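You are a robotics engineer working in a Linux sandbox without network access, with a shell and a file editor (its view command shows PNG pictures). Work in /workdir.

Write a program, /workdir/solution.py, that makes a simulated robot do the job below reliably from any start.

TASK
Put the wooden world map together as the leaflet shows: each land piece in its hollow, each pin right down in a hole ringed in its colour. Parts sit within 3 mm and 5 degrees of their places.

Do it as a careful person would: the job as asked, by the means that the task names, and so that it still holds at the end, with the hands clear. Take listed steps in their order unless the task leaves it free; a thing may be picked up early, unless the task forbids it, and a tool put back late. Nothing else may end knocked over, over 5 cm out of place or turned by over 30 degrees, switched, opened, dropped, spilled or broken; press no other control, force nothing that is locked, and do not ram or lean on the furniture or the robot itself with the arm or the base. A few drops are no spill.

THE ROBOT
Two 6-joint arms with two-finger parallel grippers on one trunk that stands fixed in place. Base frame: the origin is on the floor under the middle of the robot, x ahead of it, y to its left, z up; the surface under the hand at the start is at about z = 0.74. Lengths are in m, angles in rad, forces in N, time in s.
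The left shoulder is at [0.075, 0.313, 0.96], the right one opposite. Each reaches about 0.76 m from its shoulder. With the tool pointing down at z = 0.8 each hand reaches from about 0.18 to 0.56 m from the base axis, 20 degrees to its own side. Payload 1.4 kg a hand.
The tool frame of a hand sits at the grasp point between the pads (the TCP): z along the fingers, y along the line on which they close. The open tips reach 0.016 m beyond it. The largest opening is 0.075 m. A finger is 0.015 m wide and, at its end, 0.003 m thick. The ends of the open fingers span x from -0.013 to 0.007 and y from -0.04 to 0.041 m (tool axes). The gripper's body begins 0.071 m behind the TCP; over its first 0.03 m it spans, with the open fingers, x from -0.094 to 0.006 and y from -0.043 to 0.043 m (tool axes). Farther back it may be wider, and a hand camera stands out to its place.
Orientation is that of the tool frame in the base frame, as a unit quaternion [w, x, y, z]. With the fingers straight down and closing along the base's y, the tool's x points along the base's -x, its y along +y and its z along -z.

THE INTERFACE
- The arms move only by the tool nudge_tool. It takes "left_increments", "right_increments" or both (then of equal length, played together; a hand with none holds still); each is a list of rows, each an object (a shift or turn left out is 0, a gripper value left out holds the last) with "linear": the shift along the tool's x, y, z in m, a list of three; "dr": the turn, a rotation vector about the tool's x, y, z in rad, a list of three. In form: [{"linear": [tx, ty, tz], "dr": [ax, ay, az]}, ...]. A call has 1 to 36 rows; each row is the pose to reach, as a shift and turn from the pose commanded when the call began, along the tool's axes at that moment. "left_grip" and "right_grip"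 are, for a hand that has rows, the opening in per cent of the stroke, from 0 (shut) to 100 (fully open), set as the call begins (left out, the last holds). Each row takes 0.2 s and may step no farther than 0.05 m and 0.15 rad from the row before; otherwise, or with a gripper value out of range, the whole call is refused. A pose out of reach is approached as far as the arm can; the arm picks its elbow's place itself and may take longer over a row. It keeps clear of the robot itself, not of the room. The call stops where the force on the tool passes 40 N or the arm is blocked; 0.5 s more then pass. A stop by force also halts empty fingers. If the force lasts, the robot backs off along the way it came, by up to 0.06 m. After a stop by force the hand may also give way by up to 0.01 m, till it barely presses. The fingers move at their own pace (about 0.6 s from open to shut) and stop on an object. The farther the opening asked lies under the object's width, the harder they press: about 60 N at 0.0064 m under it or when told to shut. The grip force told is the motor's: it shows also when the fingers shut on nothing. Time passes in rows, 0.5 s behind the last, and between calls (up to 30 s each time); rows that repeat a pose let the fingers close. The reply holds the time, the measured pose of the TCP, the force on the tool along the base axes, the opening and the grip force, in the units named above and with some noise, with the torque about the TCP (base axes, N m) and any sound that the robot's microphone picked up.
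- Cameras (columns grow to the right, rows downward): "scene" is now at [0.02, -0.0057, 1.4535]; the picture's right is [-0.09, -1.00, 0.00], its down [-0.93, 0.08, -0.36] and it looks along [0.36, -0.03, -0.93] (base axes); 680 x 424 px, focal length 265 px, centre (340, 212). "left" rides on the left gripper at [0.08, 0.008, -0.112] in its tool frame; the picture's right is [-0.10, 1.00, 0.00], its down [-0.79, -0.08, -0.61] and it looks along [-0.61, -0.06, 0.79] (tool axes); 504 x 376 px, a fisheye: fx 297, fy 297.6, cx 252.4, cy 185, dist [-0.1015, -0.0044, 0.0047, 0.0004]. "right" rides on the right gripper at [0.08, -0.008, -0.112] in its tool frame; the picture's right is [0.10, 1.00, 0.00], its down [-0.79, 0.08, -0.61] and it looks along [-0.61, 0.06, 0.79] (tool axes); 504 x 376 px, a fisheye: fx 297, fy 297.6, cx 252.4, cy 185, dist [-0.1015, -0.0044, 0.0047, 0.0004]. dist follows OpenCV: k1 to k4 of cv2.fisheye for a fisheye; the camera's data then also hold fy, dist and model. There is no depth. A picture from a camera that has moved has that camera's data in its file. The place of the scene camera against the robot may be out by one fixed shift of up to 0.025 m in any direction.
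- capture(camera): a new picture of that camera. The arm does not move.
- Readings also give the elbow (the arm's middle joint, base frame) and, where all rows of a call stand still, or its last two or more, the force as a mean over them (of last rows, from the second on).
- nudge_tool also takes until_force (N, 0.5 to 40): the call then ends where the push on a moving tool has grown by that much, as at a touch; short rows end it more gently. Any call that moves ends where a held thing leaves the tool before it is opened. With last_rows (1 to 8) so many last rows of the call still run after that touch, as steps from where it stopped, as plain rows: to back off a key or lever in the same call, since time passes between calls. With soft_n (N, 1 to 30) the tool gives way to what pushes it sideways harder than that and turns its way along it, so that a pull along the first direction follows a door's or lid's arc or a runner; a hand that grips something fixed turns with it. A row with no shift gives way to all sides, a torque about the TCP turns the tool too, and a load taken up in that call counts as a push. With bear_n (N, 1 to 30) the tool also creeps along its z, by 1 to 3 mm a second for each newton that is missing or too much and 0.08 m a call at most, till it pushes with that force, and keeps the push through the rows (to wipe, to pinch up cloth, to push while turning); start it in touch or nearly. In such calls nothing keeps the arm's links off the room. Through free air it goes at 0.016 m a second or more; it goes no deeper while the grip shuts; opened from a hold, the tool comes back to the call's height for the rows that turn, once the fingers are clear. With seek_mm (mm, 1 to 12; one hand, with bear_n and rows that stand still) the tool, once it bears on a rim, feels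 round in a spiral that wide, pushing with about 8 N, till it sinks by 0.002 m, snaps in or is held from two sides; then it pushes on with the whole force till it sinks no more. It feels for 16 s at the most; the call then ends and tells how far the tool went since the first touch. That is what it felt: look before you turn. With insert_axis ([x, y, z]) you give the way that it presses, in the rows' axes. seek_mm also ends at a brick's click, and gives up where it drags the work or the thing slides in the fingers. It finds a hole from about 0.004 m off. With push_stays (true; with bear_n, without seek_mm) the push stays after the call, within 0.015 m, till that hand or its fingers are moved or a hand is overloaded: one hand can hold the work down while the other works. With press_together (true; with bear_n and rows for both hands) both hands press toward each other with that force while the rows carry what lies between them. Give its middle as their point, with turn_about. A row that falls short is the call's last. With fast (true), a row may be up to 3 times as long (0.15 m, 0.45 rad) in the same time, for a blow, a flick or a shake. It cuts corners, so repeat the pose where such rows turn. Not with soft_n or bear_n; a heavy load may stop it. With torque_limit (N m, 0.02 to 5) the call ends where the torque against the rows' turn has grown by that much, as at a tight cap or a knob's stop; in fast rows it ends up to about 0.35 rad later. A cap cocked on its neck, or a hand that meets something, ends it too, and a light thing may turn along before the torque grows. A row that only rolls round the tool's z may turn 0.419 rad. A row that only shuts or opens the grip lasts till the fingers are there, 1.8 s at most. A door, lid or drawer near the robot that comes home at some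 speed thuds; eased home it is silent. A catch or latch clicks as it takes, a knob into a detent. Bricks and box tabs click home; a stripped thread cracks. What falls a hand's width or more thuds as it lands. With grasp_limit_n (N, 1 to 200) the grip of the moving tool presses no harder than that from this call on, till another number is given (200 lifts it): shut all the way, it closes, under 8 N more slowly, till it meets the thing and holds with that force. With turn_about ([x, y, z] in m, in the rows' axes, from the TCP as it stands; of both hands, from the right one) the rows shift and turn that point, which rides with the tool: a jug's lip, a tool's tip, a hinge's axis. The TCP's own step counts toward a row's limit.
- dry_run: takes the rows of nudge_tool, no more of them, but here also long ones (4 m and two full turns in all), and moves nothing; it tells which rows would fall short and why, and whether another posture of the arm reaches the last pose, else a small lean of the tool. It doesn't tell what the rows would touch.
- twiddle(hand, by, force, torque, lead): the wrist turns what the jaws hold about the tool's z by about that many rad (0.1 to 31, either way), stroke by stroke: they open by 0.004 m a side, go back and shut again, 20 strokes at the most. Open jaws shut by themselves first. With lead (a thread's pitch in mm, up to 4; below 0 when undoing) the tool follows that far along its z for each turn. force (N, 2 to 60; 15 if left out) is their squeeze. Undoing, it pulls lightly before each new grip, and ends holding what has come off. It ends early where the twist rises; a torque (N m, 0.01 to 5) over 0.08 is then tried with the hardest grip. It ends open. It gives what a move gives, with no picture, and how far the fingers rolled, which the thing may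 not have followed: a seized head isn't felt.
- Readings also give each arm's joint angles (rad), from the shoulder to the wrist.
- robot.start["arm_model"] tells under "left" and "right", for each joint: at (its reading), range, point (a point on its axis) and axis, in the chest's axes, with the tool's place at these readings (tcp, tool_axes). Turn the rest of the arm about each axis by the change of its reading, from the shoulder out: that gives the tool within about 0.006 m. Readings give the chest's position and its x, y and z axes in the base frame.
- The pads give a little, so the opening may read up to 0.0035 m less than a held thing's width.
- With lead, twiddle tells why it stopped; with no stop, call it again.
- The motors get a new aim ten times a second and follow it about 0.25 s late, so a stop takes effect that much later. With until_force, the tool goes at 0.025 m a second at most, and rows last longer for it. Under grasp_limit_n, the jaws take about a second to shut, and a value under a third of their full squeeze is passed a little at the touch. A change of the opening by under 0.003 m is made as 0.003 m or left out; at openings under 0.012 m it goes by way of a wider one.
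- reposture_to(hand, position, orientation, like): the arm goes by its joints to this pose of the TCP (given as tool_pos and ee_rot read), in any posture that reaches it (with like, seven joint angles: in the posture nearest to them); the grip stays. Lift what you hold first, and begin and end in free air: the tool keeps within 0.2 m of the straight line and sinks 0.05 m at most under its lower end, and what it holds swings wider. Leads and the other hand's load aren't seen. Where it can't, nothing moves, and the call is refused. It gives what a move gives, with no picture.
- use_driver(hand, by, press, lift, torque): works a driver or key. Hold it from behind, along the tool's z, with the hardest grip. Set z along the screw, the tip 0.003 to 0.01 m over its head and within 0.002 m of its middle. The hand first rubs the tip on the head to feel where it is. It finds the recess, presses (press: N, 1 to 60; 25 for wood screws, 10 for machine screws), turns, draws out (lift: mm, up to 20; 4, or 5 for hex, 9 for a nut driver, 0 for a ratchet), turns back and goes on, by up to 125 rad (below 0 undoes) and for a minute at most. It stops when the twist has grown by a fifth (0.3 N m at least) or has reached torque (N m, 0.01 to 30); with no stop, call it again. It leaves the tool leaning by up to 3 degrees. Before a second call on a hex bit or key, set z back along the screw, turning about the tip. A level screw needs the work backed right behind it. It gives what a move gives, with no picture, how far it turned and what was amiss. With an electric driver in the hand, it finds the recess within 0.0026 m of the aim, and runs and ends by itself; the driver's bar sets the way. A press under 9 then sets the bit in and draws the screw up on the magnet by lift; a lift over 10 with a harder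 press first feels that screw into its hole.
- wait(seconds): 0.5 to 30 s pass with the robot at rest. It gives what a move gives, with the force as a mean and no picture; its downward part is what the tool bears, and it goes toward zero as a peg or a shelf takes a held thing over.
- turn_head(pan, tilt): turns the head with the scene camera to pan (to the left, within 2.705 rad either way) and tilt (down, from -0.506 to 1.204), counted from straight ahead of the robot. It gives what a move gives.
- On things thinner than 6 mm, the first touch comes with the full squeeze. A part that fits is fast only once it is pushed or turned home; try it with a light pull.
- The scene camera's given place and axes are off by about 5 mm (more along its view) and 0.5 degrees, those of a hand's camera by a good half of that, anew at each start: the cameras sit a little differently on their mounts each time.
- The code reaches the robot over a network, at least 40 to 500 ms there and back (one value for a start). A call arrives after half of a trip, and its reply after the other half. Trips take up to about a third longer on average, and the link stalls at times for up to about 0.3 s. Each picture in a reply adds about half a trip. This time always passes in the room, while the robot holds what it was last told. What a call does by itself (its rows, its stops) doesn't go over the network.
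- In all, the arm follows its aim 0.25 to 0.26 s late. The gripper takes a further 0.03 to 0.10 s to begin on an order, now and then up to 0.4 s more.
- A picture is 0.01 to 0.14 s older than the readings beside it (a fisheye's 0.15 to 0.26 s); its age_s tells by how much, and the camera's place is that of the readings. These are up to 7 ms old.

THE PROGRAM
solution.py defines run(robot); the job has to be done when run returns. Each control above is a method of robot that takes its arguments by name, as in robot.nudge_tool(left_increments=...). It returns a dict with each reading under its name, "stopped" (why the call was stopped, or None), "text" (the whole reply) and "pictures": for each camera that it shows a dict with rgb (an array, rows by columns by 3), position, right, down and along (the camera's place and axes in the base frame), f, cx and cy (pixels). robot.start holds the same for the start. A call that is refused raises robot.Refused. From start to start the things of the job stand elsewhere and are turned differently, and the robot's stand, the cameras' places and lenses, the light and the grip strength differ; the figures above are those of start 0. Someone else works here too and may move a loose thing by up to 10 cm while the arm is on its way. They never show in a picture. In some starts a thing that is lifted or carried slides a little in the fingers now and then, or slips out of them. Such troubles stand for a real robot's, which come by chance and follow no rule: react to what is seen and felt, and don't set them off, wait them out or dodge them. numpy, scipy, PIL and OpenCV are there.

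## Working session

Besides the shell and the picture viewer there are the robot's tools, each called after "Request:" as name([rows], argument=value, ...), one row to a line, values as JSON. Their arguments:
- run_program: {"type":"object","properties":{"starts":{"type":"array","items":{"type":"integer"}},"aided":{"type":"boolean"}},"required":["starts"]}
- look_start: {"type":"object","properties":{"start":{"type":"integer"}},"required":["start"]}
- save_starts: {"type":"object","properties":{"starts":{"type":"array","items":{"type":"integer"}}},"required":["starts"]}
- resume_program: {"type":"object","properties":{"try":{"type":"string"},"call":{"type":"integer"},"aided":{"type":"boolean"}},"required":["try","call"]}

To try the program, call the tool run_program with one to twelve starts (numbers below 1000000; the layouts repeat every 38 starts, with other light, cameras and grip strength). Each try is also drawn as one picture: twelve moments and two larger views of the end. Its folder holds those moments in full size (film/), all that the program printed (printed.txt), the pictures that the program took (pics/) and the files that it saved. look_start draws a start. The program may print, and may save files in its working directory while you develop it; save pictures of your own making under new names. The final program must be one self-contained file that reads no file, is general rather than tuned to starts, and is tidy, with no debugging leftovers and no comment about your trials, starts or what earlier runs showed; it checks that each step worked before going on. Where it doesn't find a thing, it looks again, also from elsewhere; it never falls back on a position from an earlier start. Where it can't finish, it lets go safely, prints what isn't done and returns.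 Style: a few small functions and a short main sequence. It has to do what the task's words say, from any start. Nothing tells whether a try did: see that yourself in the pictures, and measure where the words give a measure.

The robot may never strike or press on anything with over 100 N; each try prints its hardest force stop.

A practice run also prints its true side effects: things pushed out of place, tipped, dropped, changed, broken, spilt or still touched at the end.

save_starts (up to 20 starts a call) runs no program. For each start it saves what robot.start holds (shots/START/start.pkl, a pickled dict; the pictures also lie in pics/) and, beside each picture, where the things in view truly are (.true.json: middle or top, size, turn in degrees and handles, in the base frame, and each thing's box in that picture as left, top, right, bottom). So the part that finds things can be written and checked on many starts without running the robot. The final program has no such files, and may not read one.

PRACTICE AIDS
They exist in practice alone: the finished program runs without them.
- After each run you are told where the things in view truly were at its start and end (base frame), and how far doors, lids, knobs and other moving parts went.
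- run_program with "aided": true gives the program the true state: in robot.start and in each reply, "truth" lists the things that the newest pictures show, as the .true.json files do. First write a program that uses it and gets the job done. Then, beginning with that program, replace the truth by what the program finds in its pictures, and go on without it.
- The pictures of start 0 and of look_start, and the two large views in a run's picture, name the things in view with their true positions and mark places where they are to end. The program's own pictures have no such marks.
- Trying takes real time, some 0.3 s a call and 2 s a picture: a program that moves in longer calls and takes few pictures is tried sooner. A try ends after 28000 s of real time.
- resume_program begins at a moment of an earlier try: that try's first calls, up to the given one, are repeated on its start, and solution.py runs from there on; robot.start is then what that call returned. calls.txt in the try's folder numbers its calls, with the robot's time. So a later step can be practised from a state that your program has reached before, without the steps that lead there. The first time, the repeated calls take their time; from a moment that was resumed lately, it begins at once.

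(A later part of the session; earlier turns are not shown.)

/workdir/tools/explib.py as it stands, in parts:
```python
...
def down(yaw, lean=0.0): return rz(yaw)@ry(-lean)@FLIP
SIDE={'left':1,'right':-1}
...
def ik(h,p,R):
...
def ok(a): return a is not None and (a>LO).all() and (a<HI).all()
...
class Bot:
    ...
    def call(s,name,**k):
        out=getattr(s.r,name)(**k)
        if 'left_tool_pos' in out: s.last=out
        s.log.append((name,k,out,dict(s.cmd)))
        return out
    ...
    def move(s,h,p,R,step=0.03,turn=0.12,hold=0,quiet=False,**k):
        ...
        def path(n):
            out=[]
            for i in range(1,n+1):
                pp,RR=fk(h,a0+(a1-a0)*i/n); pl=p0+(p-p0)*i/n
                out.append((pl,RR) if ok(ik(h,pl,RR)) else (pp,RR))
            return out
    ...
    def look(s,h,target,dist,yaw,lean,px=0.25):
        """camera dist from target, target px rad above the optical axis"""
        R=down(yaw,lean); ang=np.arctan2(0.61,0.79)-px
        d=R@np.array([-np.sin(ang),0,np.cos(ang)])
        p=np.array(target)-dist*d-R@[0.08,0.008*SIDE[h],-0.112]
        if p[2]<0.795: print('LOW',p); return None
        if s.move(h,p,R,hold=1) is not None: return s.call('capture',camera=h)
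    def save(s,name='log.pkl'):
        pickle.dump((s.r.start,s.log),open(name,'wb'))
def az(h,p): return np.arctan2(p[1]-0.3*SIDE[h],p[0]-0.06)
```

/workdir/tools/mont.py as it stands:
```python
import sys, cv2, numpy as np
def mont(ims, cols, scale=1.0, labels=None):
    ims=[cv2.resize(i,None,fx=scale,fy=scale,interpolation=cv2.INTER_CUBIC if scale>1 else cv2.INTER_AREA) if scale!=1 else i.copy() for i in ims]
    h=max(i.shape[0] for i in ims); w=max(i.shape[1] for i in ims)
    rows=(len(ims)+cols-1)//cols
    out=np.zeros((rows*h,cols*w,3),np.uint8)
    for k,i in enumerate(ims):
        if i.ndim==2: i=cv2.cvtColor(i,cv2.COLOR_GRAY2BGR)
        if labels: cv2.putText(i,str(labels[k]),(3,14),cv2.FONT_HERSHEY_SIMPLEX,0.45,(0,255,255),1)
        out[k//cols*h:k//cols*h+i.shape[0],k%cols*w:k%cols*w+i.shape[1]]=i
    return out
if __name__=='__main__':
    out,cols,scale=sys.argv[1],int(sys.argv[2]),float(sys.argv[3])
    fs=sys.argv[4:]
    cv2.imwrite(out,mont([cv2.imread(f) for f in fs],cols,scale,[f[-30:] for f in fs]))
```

View /workdir/v/m.png

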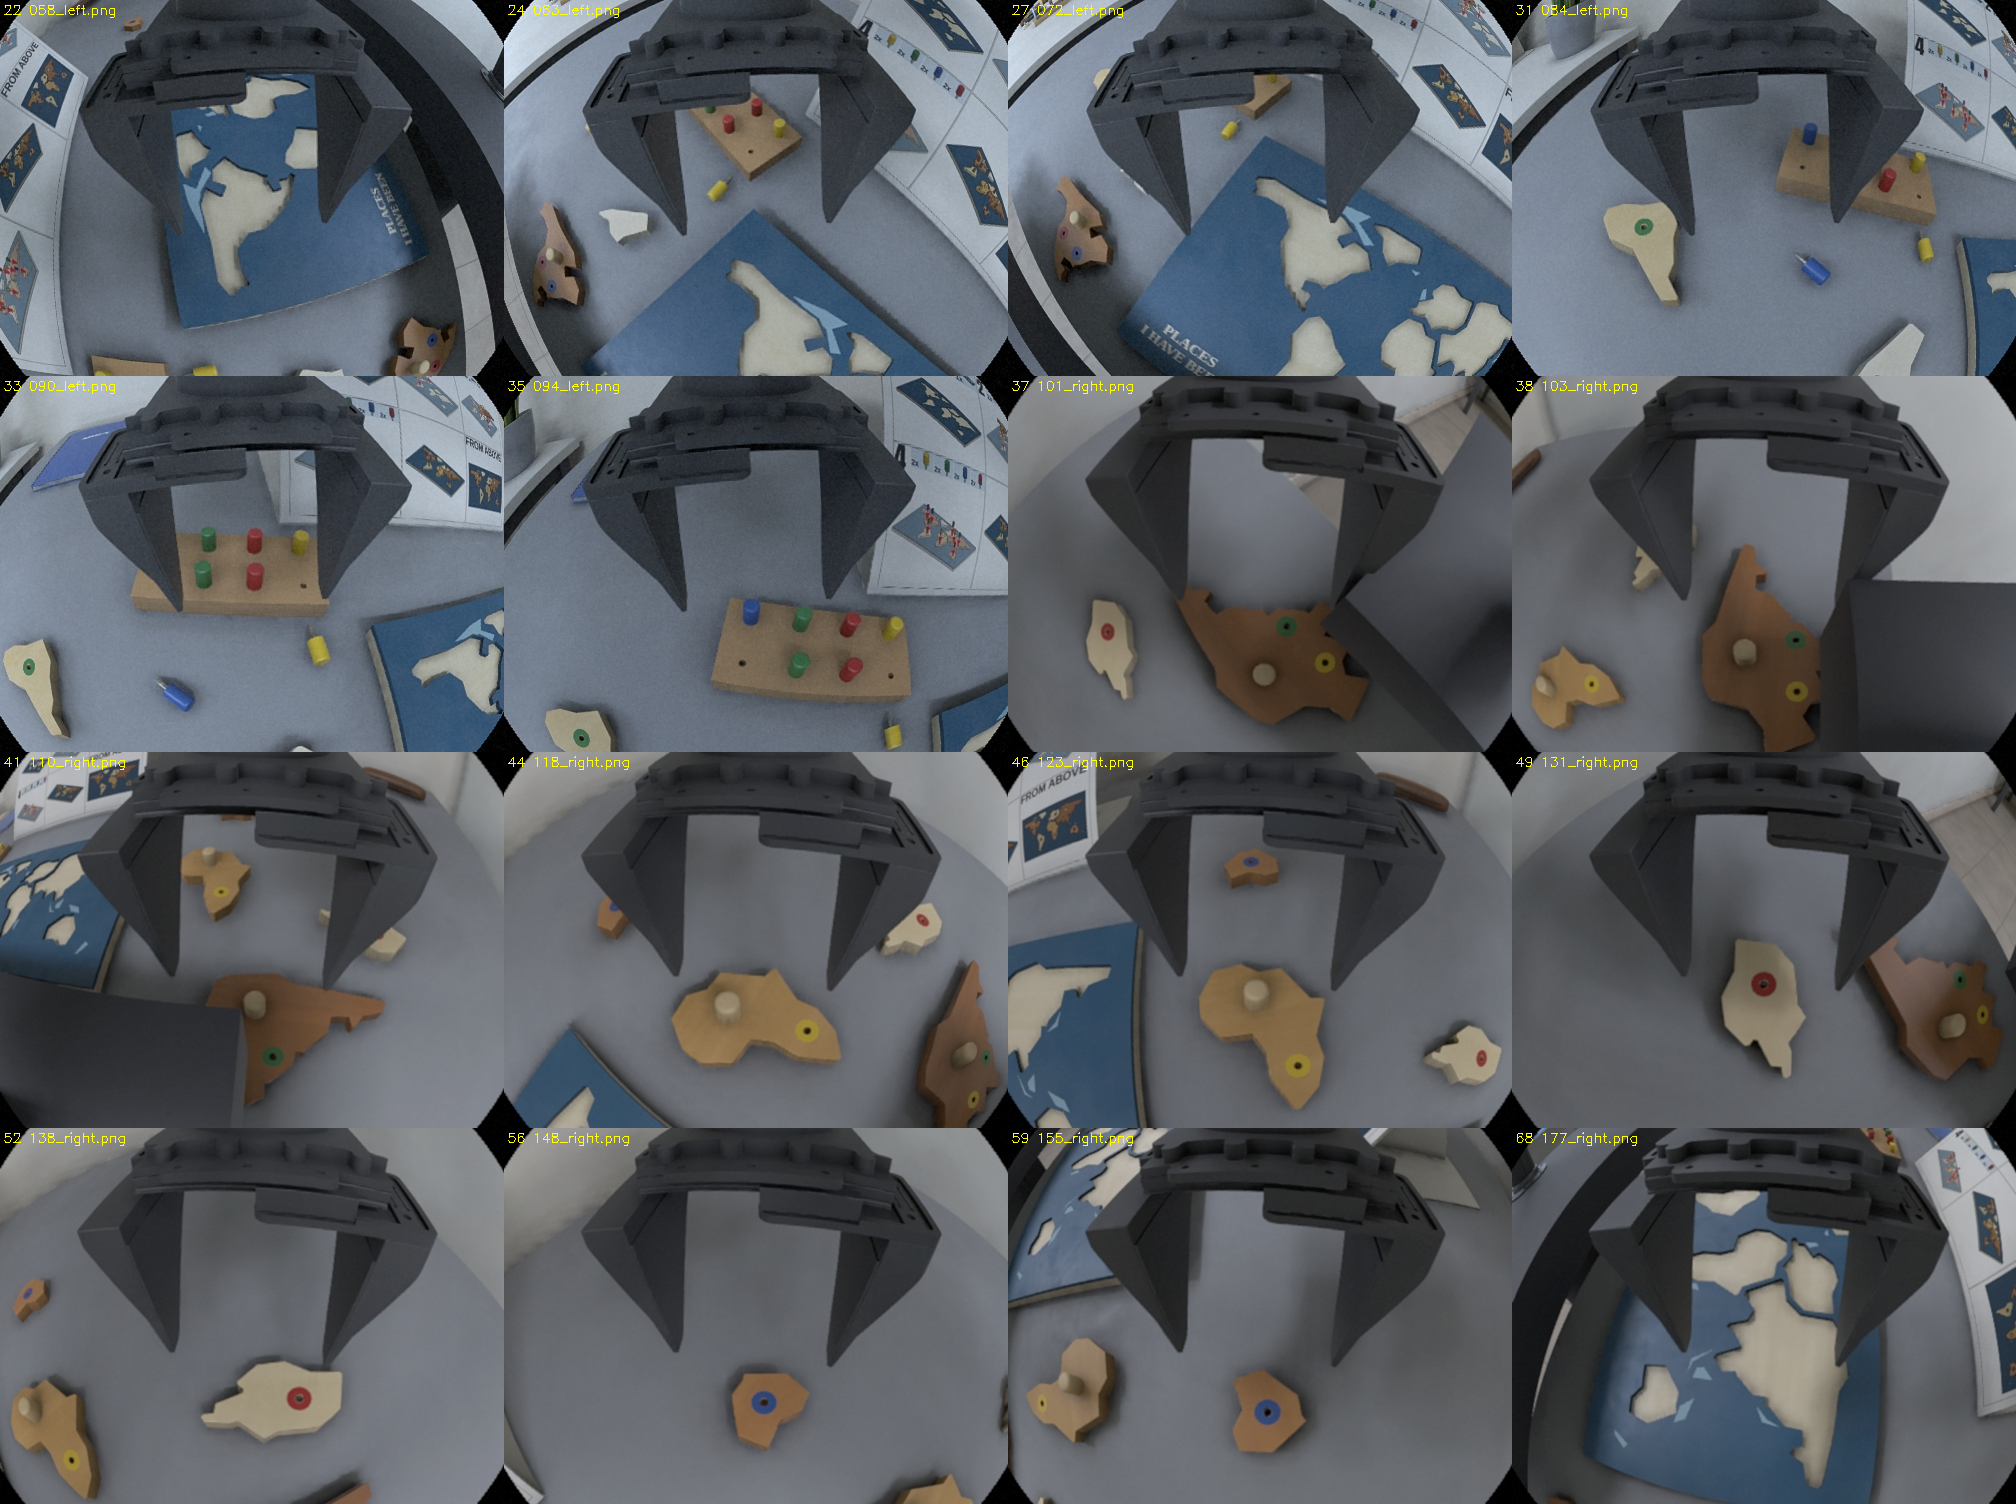

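```bash
cd /workdir; cat > tools/cam.py <<'E'
import numpy as np, cv2
class Cam:
    def __init__(s,p):
        s.rgb=p['rgb']; s.f=np.array([p['f'],p.get('fy',p['f'])]); s.c=np.array([p['cx'],p['cy']]); s.k=p.get('dist')
        R=np.array([p['right'],p['down'],p['along']]).T; u,_,vt=np.linalg.svd(R)
        s.T=np.eye(4); s.T[:3,:3]=u@vt; s.T[:3,3]=p['position']
    def pix(s,X):
        if s.k is None: return X[...,:2]/X[...,2:]*s.f+s.c
        r=np.hypot(X[...,0],X[...,1])+1e-12; t=np.arctan2(r,X[...,2]); t2=t*t; k=s.k
        return X[...,:2]*(t*(1+t2*(k[0]+t2*(k[1]+t2*(k[2]+t2*k[3]))))/r)[...,None]*s.f+s.c
    def proj(s,P,T=None):
        T=s.T if T is None else T
        return s.pix((P-T[:3,3])@T[:3,:3])
    def ray(s,uv):
        d=(np.array(uv,float)-s.c)/s.f
        if s.k is None: return np.concatenate([d,np.ones_like(d[...,:1])],-1)
        r=np.hypot(d[...,0],d[...,1])+1e-12; t=r.copy(); k=s.k
        for _ in range(8): t2=t*t; t=r/(1+t2*(k[0]+t2*(k[1]+t2*(k[2]+t2*k[3]))))
        return np.concatenate([d*(np.sin(t)/r)[...,None],np.cos(t)[...,None]],-1)
    def hit(s,uv,z,T=None):
        T=s.T if T is None else T
        d=s.ray(uv)@T[:3,:3].T
        return T[:3,3]+d*((z-T[2,3])/d[...,2])[...,None]
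def load(run):
    import pickle,glob
    st,log=pickle.load(open(glob.glob(f'/workdir/runs/{run}*')[0]+'/log.pkl','rb'))
    V=[]; last=st
    for c in ('left','right','scene'): V.append((c,Cam(st['pictures'][c]),st,st.get('truth'),None))
    for name,k,out,cmd in log:
        if 'left_tool_pos' in out: last=out
        for c,p in out.get('pictures',{}).items(): V.append((c,Cam(p),last,out.get('truth'),cmd))
    return V
def rect(cam,T,half,s,z,Tc=None):
    xs=np.arange(-half[0],half[0],1/s); ys=np.arange(half[1],-half[1],-1/s)
    X,Y=np.meshgrid(xs,ys); P=np.stack([X/1000,Y/1000,np.full_like(X,z)],-1)@T[:3,:3].T+T[:3,3]
    uv=cam.proj(P,Tc).astype(np.float32)
    return cv2.remap(cam.rgb,uv[...,0],uv[...,1],cv2.INTER_CUBIC)[...,::-1].copy()
def grid(im,half,s,step=10):
    im=(255*(im/255.)**0.7).astype('uint8')
    for x in range(-200,201,step):
        u=int((x+half[0])*s)
        if 0<=u<im.shape[1]:
            im[::4,u]=(255,255,255); cv2.putText(im,str(x),(u+1,im.shape[0]-3),0,0.38,(0,255,255),1)
        v=int((half[1]-x)*s)
        if 0<=v<im.shape[0]:
            im[v,::4]=(255,255,255); cv2.putText(im,str(x),(1,v-2),0,0.38,(0,255,255),1)
    return im
def planar(x,y,z,yaw):
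    T=np.eye(4); c,s=np.cos(yaw),np.sin(yaw); T[:2,:2]=[[c,-s],[s,c]]; T[:3,3]=x,y,z; return T
E
cat tools/explib.py > solution.py; cat >> solution.py <<'E'
def run(robot):
    b=Bot(robot)
    T={t['name']:np.array(t['centre']) for t in robot.start['truth']}
    b.move('right',[0.3,-0.45,0.95],down(-0.5))
    b.move('left',[0.25,0.5,0.95],down(0.7))
    b.call('turn_head',pan=0.0,tilt=1.1); o=b.call('capture',camera='scene')
    T.update({t['name']:np.array(t['centre']) for t in o['truth']})
    B=T['map board']+[0,0,0.01]
    rng=np.random.default_rng(0)
    for h,names in (('left',['north america piece']),('right',['asia piece','africa piece','europe piece'])):
        for n in names:
            c=T[n]; print(n)
            for dy,lean in ((-1.8,-0.3),(-0.9,-0.3),(0,-0.35),(0.9,-0.3),(1.8,-0.3)):
                b.look(h,c,0.23 if n[:2] in('no','as') else 0.2,az(h,c)+dy,lean,0.3)
        print('board')
        k=0
        while k<22:
            c=B+[rng.uniform(-0.07,0.07),rng.uniform(-0.05,0.18)*SIDE[h],0]
            dyaw=rng.uniform(-1.8,1.8); lean=rng.uniform(-0.4,0.3); dist=rng.uniform(0.19,0.3)
            R=down(az(h,c)+dyaw,lean); ang=np.arctan2(0.61,0.79)-0.3
            p=c-dist*R@[-np.sin(ang),0,np.cos(ang)]-R@[0.08,0,-0.112]
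            if not ok(ik(h,p,R)) or p[2]<0.80 or (p+R@[-0.044,0,-0.17])[0]>0.5 or p[0]>0.48: continue
            b.look(h,c,dist,az(h,c)+dyaw,lean,0.3); k+=1
        b.move(h,[0.25,0.5*SIDE[h],0.95],down(0.7*SIDE[h]))
    b.save()
E
```

```text
(no output)
```

Request:
run_program(starts=[15], aided=true)

```text
start 15: the program ran to its end; ended at 299 s after 135 calls; force stops 0; side effects: none; picture: runs/006_start15/film.png
truly, at the start (base frame, m): map board middle [0.41, -0.006, 0.749], turned -86.0 degrees; north america piece middle [0.314, 0.303, 0.756], turned -83.0 degrees; south america piece middle [0.373, 0.44, 0.747], turned 113.0 degrees; greenland piece middle [0.445, 0.303, 0.747], turned -150.0 degrees; africa piece middle [0.515, -0.341, 0.756], turned -87.0 degrees; europe piece middle [0.592, -0.494, 0.747], turned -178.0 degrees; asia piece middle [0.365, -0.382, 0.756], turned -87.0 degrees; australia piece middle [0.637, -0.323, 0.747], turned 113.0 degrees; blue map pin middle [0.517, 0.419, 0.761], turned -86.0 degrees; green map pin middle [0.519, 0.383, 0.761], turned -86.0 degrees; red map pin middle [0.522, 0.347, 0.761], turned -86.0 degrees; yellow map pin middle [0.524, 0.311, 0.761], turned -86.0 degrees; blue map pin middle [0.553, 0.421, 0.761], turned -86.0 degrees; green map pin middle [0.555, 0.385, 0.761], turned -86.0 degrees; red map pin middle [0.558, 0.349, 0.761], turned -86.0 degrees; yellow map pin middle [0.56, 0.313, 0.761], turned -86.0 degrees
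truly, at the end (base frame, m): map board middle [0.41, -0.006, 0.749], turned -86.0 degrees; north america piece middle [0.314, 0.303, 0.756], turned -83.0 degrees; south america piece middle [0.373, 0.44, 0.747], turned 113.0 degrees; greenland piece middle [0.445, 0.303, 0.747], turned -150.0 degrees; africa piece middle [0.515, -0.341, 0.756], turned -87.0 degrees; europe piece middle [0.592, -0.494, 0.747], turned -178.0 degrees; asia piece middle [0.365, -0.382, 0.756], turned -87.0 degrees; australia piece middle [0.637, -0.323, 0.747], turned 113.0 degrees; red map pin middle [0.522, 0.347, 0.761], turned -86.0 degrees; yellow map pin middle [0.524, 0.311, 0.761], turned -86.0 degrees; red map pin middle [0.558, 0.349, 0.761], turned -86.0 degrees; yellow map pin middle [0.56, 0.313, 0.761], turned -86.0 degrees; pin holder middle [0.538, 0.366, 0.749], turned -86.0 degrees
 piece
UNREACHABLE right [ 0.5813 -0.525   0.816 ] None
UNREACHABLE right [ 0.6096 -0.5217  0.816 ] None
UNREACHABLE right [ 0.6278 -0.4986  0.8144] None
UNREACHABLE right [ 0.6149 -0.4705  0.816 ] None
UNREACHABLE right [ 0.5879 -0.4614  0.816 ] None
board
right t 177.1 err mm [-0.1  0.9  0.6] dq mrad [ 2. -2.  2. -4. -2.  0.] None F [-0.7, -0.7, -0.5]
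UNREACHABLE right [ 0.4121 -0.1844  0.9154] [ 0.1993  0.796   1.0507  1.5319  0.135  -0.5083]
right t 179.6 err mm [ 1.7  0.2 -1.2] dq mrad [ 0.  4. -2. -7. -1. -3.] None F [-3.1, -1.7, -0.1]
UNREACHABLE right [0.447  0.0081 0.8973] [ 0.6096  1.1241  0.4212  1.5763 -0.0661 -1.2784]
right t 182.1 err mm [-0.5  1.5 -2.8] dq mrad [ 0.  8. -0. -5.  7. -1.] None F [0.6, 1.5, 0.2]
right t 184.5 err mm [-1.9  0.3  0.3] dq mrad [  4. -11.  20. -16.  -3.  -2.] None F [-0.2, -0.2, -0.1]
right t 191.9 err mm [ 0.7  0.8 -2.7] dq mrad [ 2.  9. -2. -4.  1.  2.] None F [0.7, 0.1, -0.3]
right t 194.6 err mm [-1.  -0.   1.2] dq mrad [-1. -5.  5. -1.  5.  2.] None F [-0.6, -0.7, 0.4]
right t 198.2 err mm [ 1.2  2.3 -0.2] dq mrad [ 6.  9. -9.  2. -5. -8.] None F [1.3, 0.7, -0.3]
right t 201.5 err mm [-0.4  1.1  1.4] dq mrad [ 2. -4.  1. -1.  3.  5.] None F [-1.7, -1.0, -0.5]
right t 205.2 err mm [-0.4 -1.7 -3.4] dq mrad [-1.  6.  2. -3. -4. -4.] None F [0.6, 0.6, 0.6]
right t 208.4 err mm [-0.8  1.7 -3.3] dq mrad [ 5.  7.  4. -7.  2. -5.] None F [0.5, 0.9, 0.2]
right t 210.8 err mm [-0.8 -1.3  0.2] dq mrad [ -3.  -9.  13. -10.   5.  -3.] None F [0.4, 0.1, 0.2]
right t 213.5 err mm [ 0.1 -0.5 -2.2] dq mrad [ 2. 10. -5.  1. -6. -6.] None F [2.4, 1.2, -0.3]
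right t 221.9 err mm [-0.4  1.1 -1. ] dq mrad [ 1.  8. -7.  3.  4.  3.] None F [-3.2, -1.2, -1.5]
right t 224.1 err mm [-2.5  1.3 -0.4] dq mrad [  6.  -7.  14.  -7.  -3. -11.] None F [-0.6, -0.2, 0.9]
right t 226.4 err mm [-1.9  2.8 -4.2] dq mrad [ 6. 10.  1. -2.  2.  0.] None F [-3.4, -1.0, -1.3]
right t 229.7 err mm [ 2.  -0.7 -1.4] dq mrad [ -5.  13. -10.   5.   4.   1.] None F [1.5, 0.4, 0.0]
right t 234.4 err mm [ 0.4  0.4 -1.2] dq mrad [-0.  5. -3. -2. -3. -5.] None F [1.5, 0.1, 0.0]
right t 237.1 err mm [ 0.5 -0.2  0.3] dq mrad [-0. -5.  7. -6. -2.  6.] None F [-1.4, -1.5, 0.2]
right t 239.7 err mm [-1.8  0.4 -3.4] dq mrad [ 4.  1. 13. -8. -4. -3.] None F [-2.1, -2.0, -0.9]
right t 293.8 err mm [-0.8  1.3 -3.3] dq mrad [-0. 11. -5.  1.  7.  7.] None F [0.1, 1.1, 0.2]
right t 298.7 err mm [ 2.1  1.1 -3.3] dq mrad [  7.   1.   9. -14.  -2.  -9.] None F [-2.1, 2.3, -1.5]
```

```bash
cd /workdir; grep -c . runs/006*/printed.txt; grep -v "^UNR" runs/006*/printed.txt | grep -v "None F" ; cat > tools/rectv.py <<'E'
import sys; sys.path.insert(0,'/workdir/tools')
from cam import *
from mont import mont
def truth(V,name):
    for v in V:
        for t in v[3] or []:
            if t['name'].startswith(name): return planar(*t['centre'][:2],0.74,np.radians(t['yaw']))
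if __name__=='__main__':
  ims=[];lab=[]
  for run,name,half in (('006','north',(80,60)),('006','asia',(100,70)),('006','africa',(60,70)),('005','europe',(60,50)),('005','south',(50,60)),('005','greenl',(50,40)),('005','austr',(40,40))):
    V=load(run); T=truth(V,name); c=[]
    for i,v in enumerate(V):
        uv=v[1].proj(T[:3,3]+[0,0,.014])
        if v[0]!='scene' and 40<uv[1]<125 and 150<uv[0]<350 and np.linalg.norm(v[1].T[:3,3]-T[:3,3])<0.26: c.append(i)
    print(run,name,c)
    for i in (c+c*6)[:6]: ims.append(rect(V[i][1],T,(100,70),1.6,0.014)); lab.append(f'{run} {name} {i}')
  cv2.imwrite('v/m.png',(255*(mont(ims,6,1,lab)/255.)**0.7).astype('uint8'))
E
python3 tools/rectv.py
```

```text
74
north america piece
board
asia piece
africa piece
europe piece
board
006 north [4, 5, 6, 7, 8]
006 asia [31, 32, 33, 34, 35]
006 africa [36, 37]
005 europe [49, 50, 51, 52, 53, 54]
005 south [12, 13, 14]
005 greenl [18, 19, 20, 21]
005 austr [55, 56, 57, 58, 59]
```

View /workdir/v/m.png

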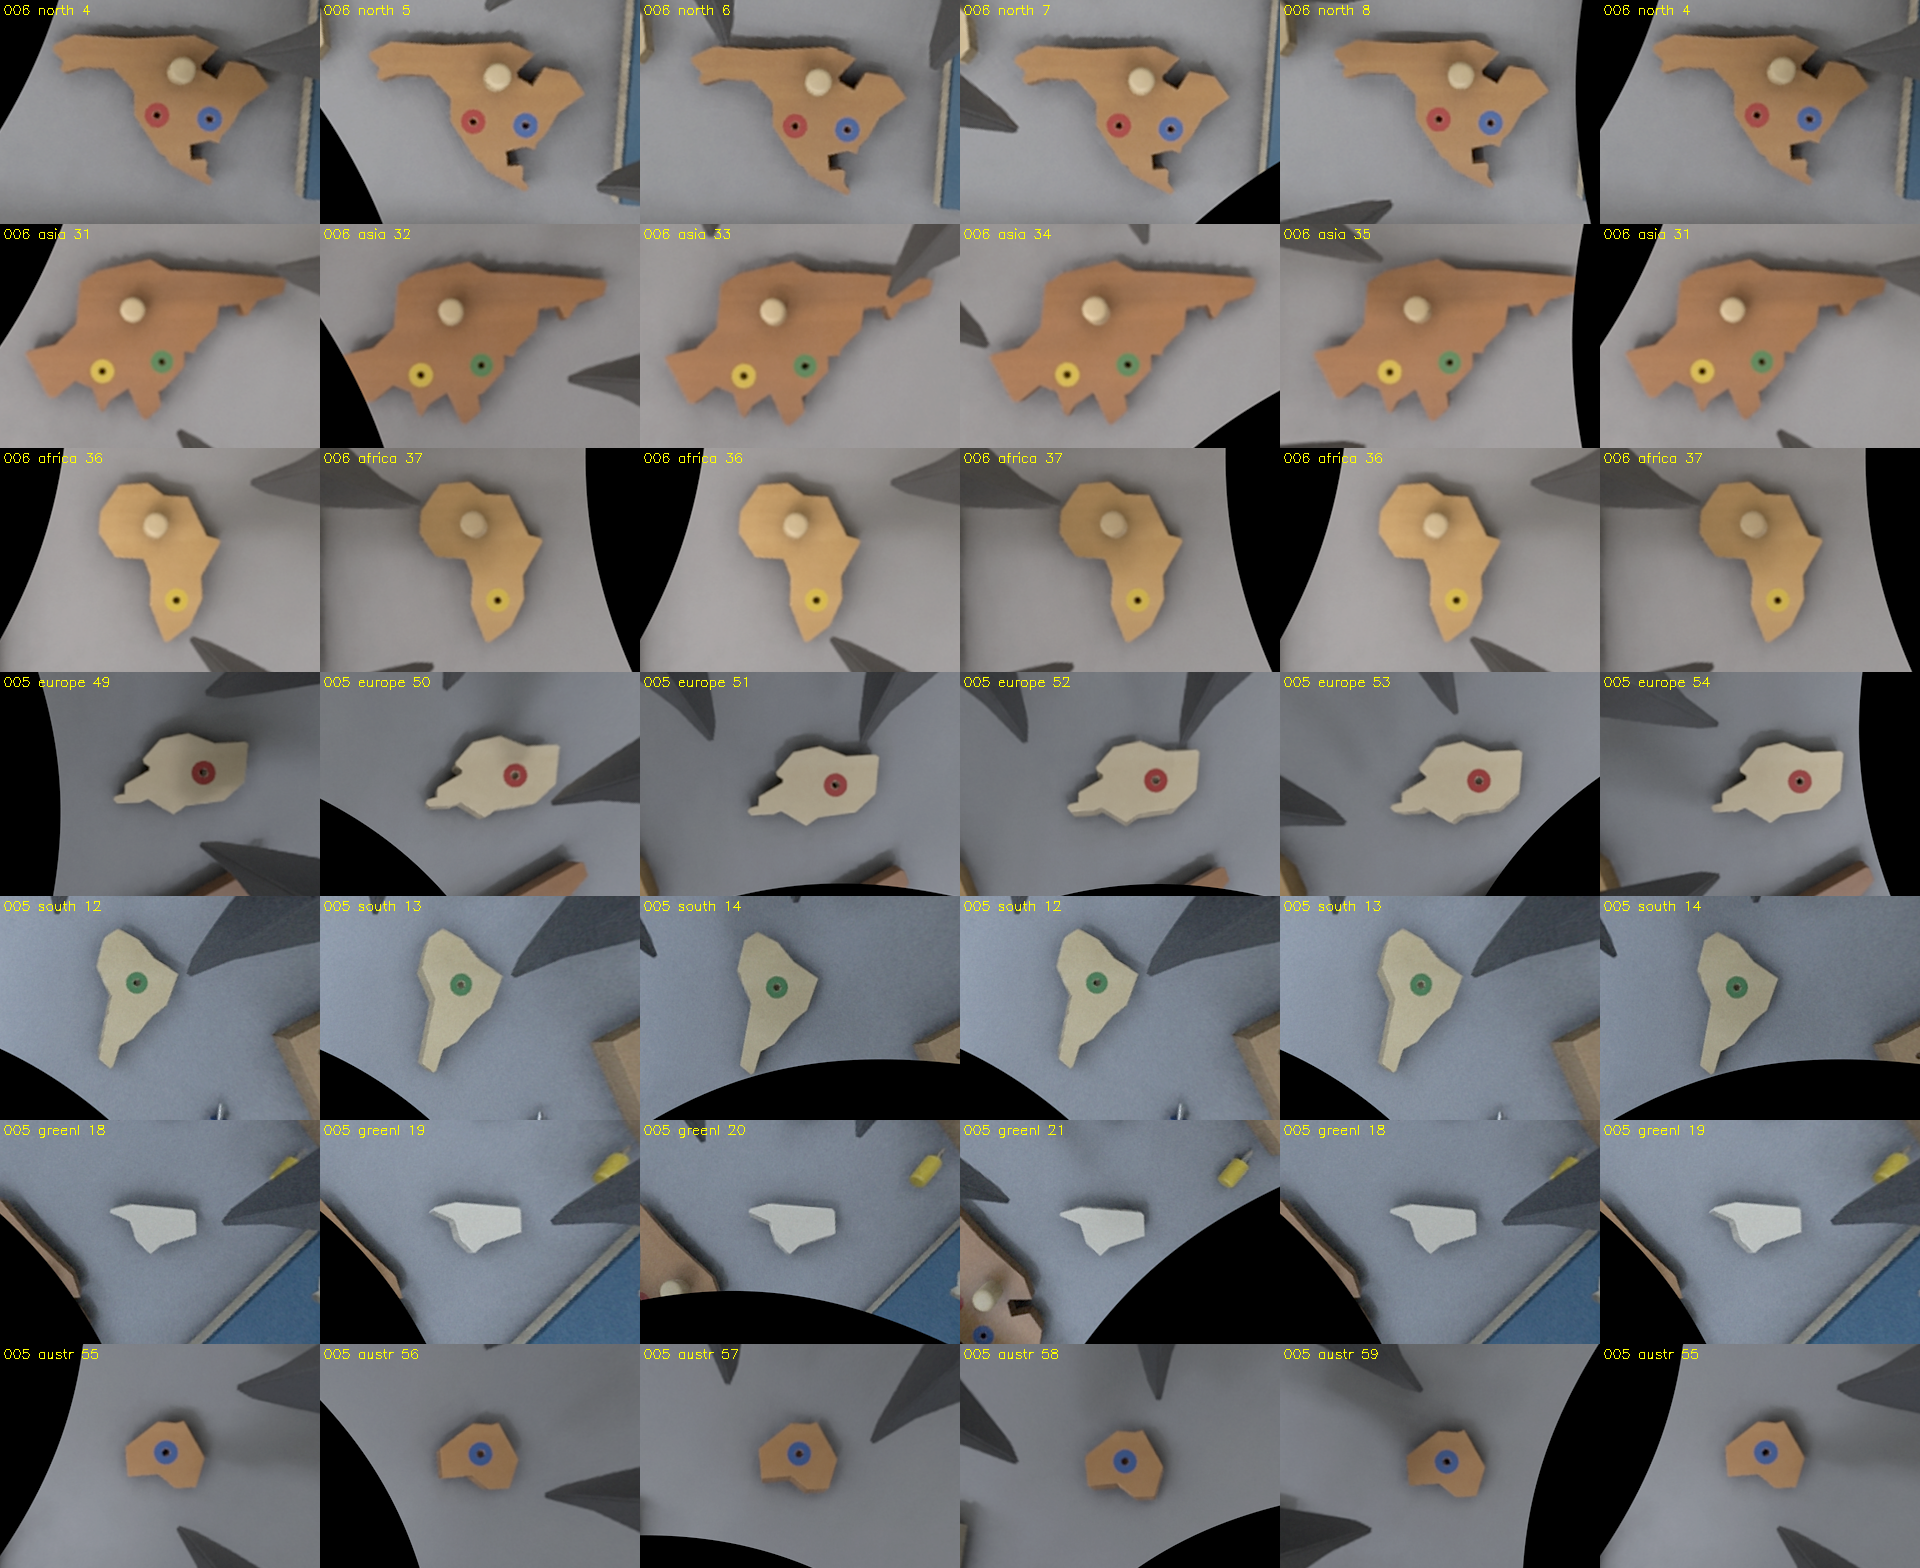

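```bash
cd /workdir; python3 - <<'E'
import sys; sys.path.insert(0,'/workdir/tools')
from rectv import *
V6=load('006');V5=load('005')
a=[grid(rect(V6[i][1],truth(V6,n),(100,70),5,0.014),(100,70),5) for n,i in (('north',7),('asia',34))]
b=[grid(rect(V[i][1],truth(V,n),(50,70),5,0.014),(50,70),5) for V,n,i in ((V6,'africa',36),(V5,'south',14),(V5,'europe',54))]
c=[grid(rect(V[i][1],truth(V,n),(50,35),5,0.014),(50,35),5) for V,n,i in ((V5,'greenl',21),(V5,'austr',55))]
cv2.imwrite('v/m.png',np.vstack([np.hstack(a),np.hstack(b+[np.vstack(c)])]))
E
```

```text
(no output)
```

View /workdir/v/m.png

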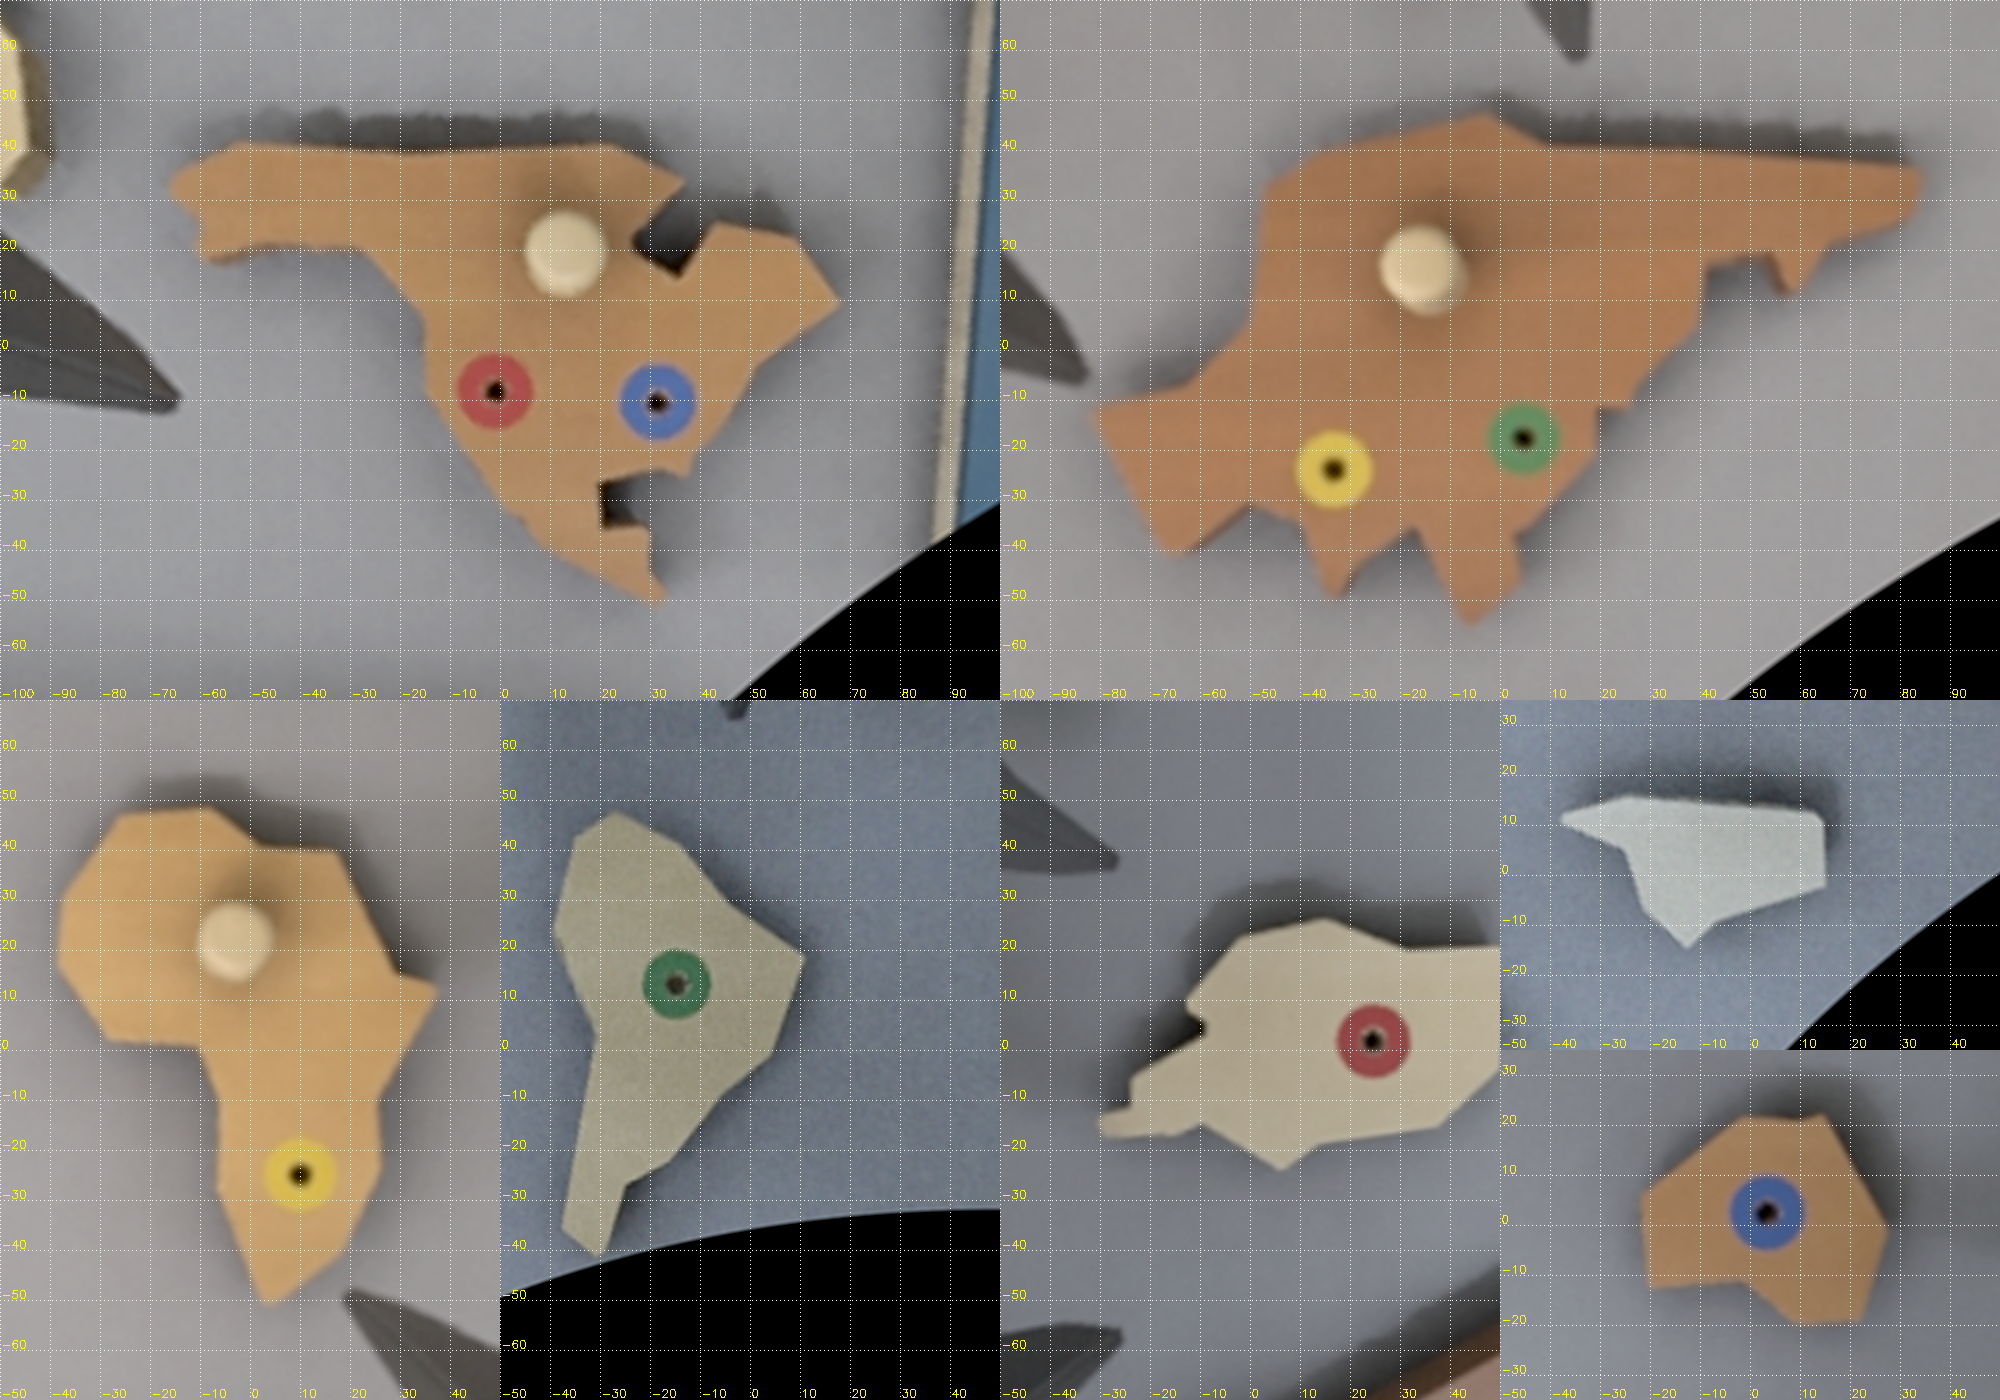

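```bash
cd /workdir; cat > tools/init_model.py <<'E'
import numpy as np
raw={
'north':((500,350),[(171,186),(236,143),(420,153),(613,144),(684,182),(631,238),(680,277),(714,222),(797,238),(840,303),(756,367),(688,476),(662,468),(600,481),(602,529),(648,526),(650,568),(667,602),(552,550),(500,500),(426,390),(424,320),(360,247),(254,243),(200,258),(197,217)],[(495,391),(657,402)],(563,256),(131,90)),
'asia':((1500,350),[(1093,410),(1190,382),(1249,321),(1264,187),(1325,152),(1484,113),(1545,145),(1925,170),(1912,215),(1830,245),(1795,296),(1768,253),(1706,266),(1698,326),(1645,372),(1629,407),(1598,408),(1595,460),(1536,530),(1515,535),(1522,578),(1471,628),(1416,527),(1335,590),(1300,520),(1249,500),(1168,552)],[(1334,469),(1524,438)],(1428,276),(172,105)),
'africa':((250,1050),[(120,815),(209,807),(260,845),(338,852),(394,972),(437,990),(378,1103),(382,1167),(344,1252),(270,1305),(218,1190),(220,1103),(201,1047),(108,1040),(59,966),(62,900)],[(300,1174)],(236,940),(81,105)),
'south':((750,1050),[(614,812),(683,845),(727,902),(805,958),(772,1054),(719,1098),(672,1160),(624,1187),(600,1257),(562,1229),(595,1037),(554,932),(575,838)],[(677,984)],None,(55,96)),
'europe':((1250,1050),[(1098,1115),(1130,1107),(1131,1078),(1203,1037),(1205,1020),(1186,1002),(1238,938),(1325,918),(1405,950),(1508,946),(1500,1070),(1437,1127),(1315,1145),(1281,1170),(1203,1122),(1177,1134),(1104,1136)],[(1374,1041)],None,(82,50)),
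'greenl':((1750,875),[(1560,818),(1628,796),(1815,813),(1824,826),(1825,885),(1712,923),(1688,948),(1645,912),(1626,849)],[],None,(60,33)),
'austr':((1750,1225),[(1641,1194),(1742,1116),(1795,1120),(1826,1113),(1888,1229),(1861,1320),(1798,1325),(1748,1281),(1648,1288)],[(1768,1212)],None,(50,42))}
M={}
for n,(o,v,h,k,size) in raw.items():
    v=np.array(v,float)[::-1]*[1,-1]; lo,hi=v.min(0),v.max(0); f=lambda p:(p-(lo+hi)/2)/(hi-lo)*size/1000
    M[n]=dict(poly=f(v),holes=[f(np.array(p)*[1,-1]) for p in h],knob=None if k is None else f(np.array(k)*[1,-1]),size=np.array(size)/1000)
E
python3 - <<'E'
import sys; sys.path.insert(0,'/workdir/tools')
from rectv import *
V6=load('006')
T=truth(V6,'map board')
ims=[rect(V6[i][1],T,(240,130),1.0,0.019) for i in range(9,len(V6)) if not 31<=i<38]
print(len(ims))
cv2.imwrite('v/m.png',np.vstack([mont(ims[:8]+ims[-8:],4),cv2.resize(grid(rect(V6[3][1],T,(240,130),4,0.019),(240,130),4,20),(1920,1040))]))
E
```

```text
42
```

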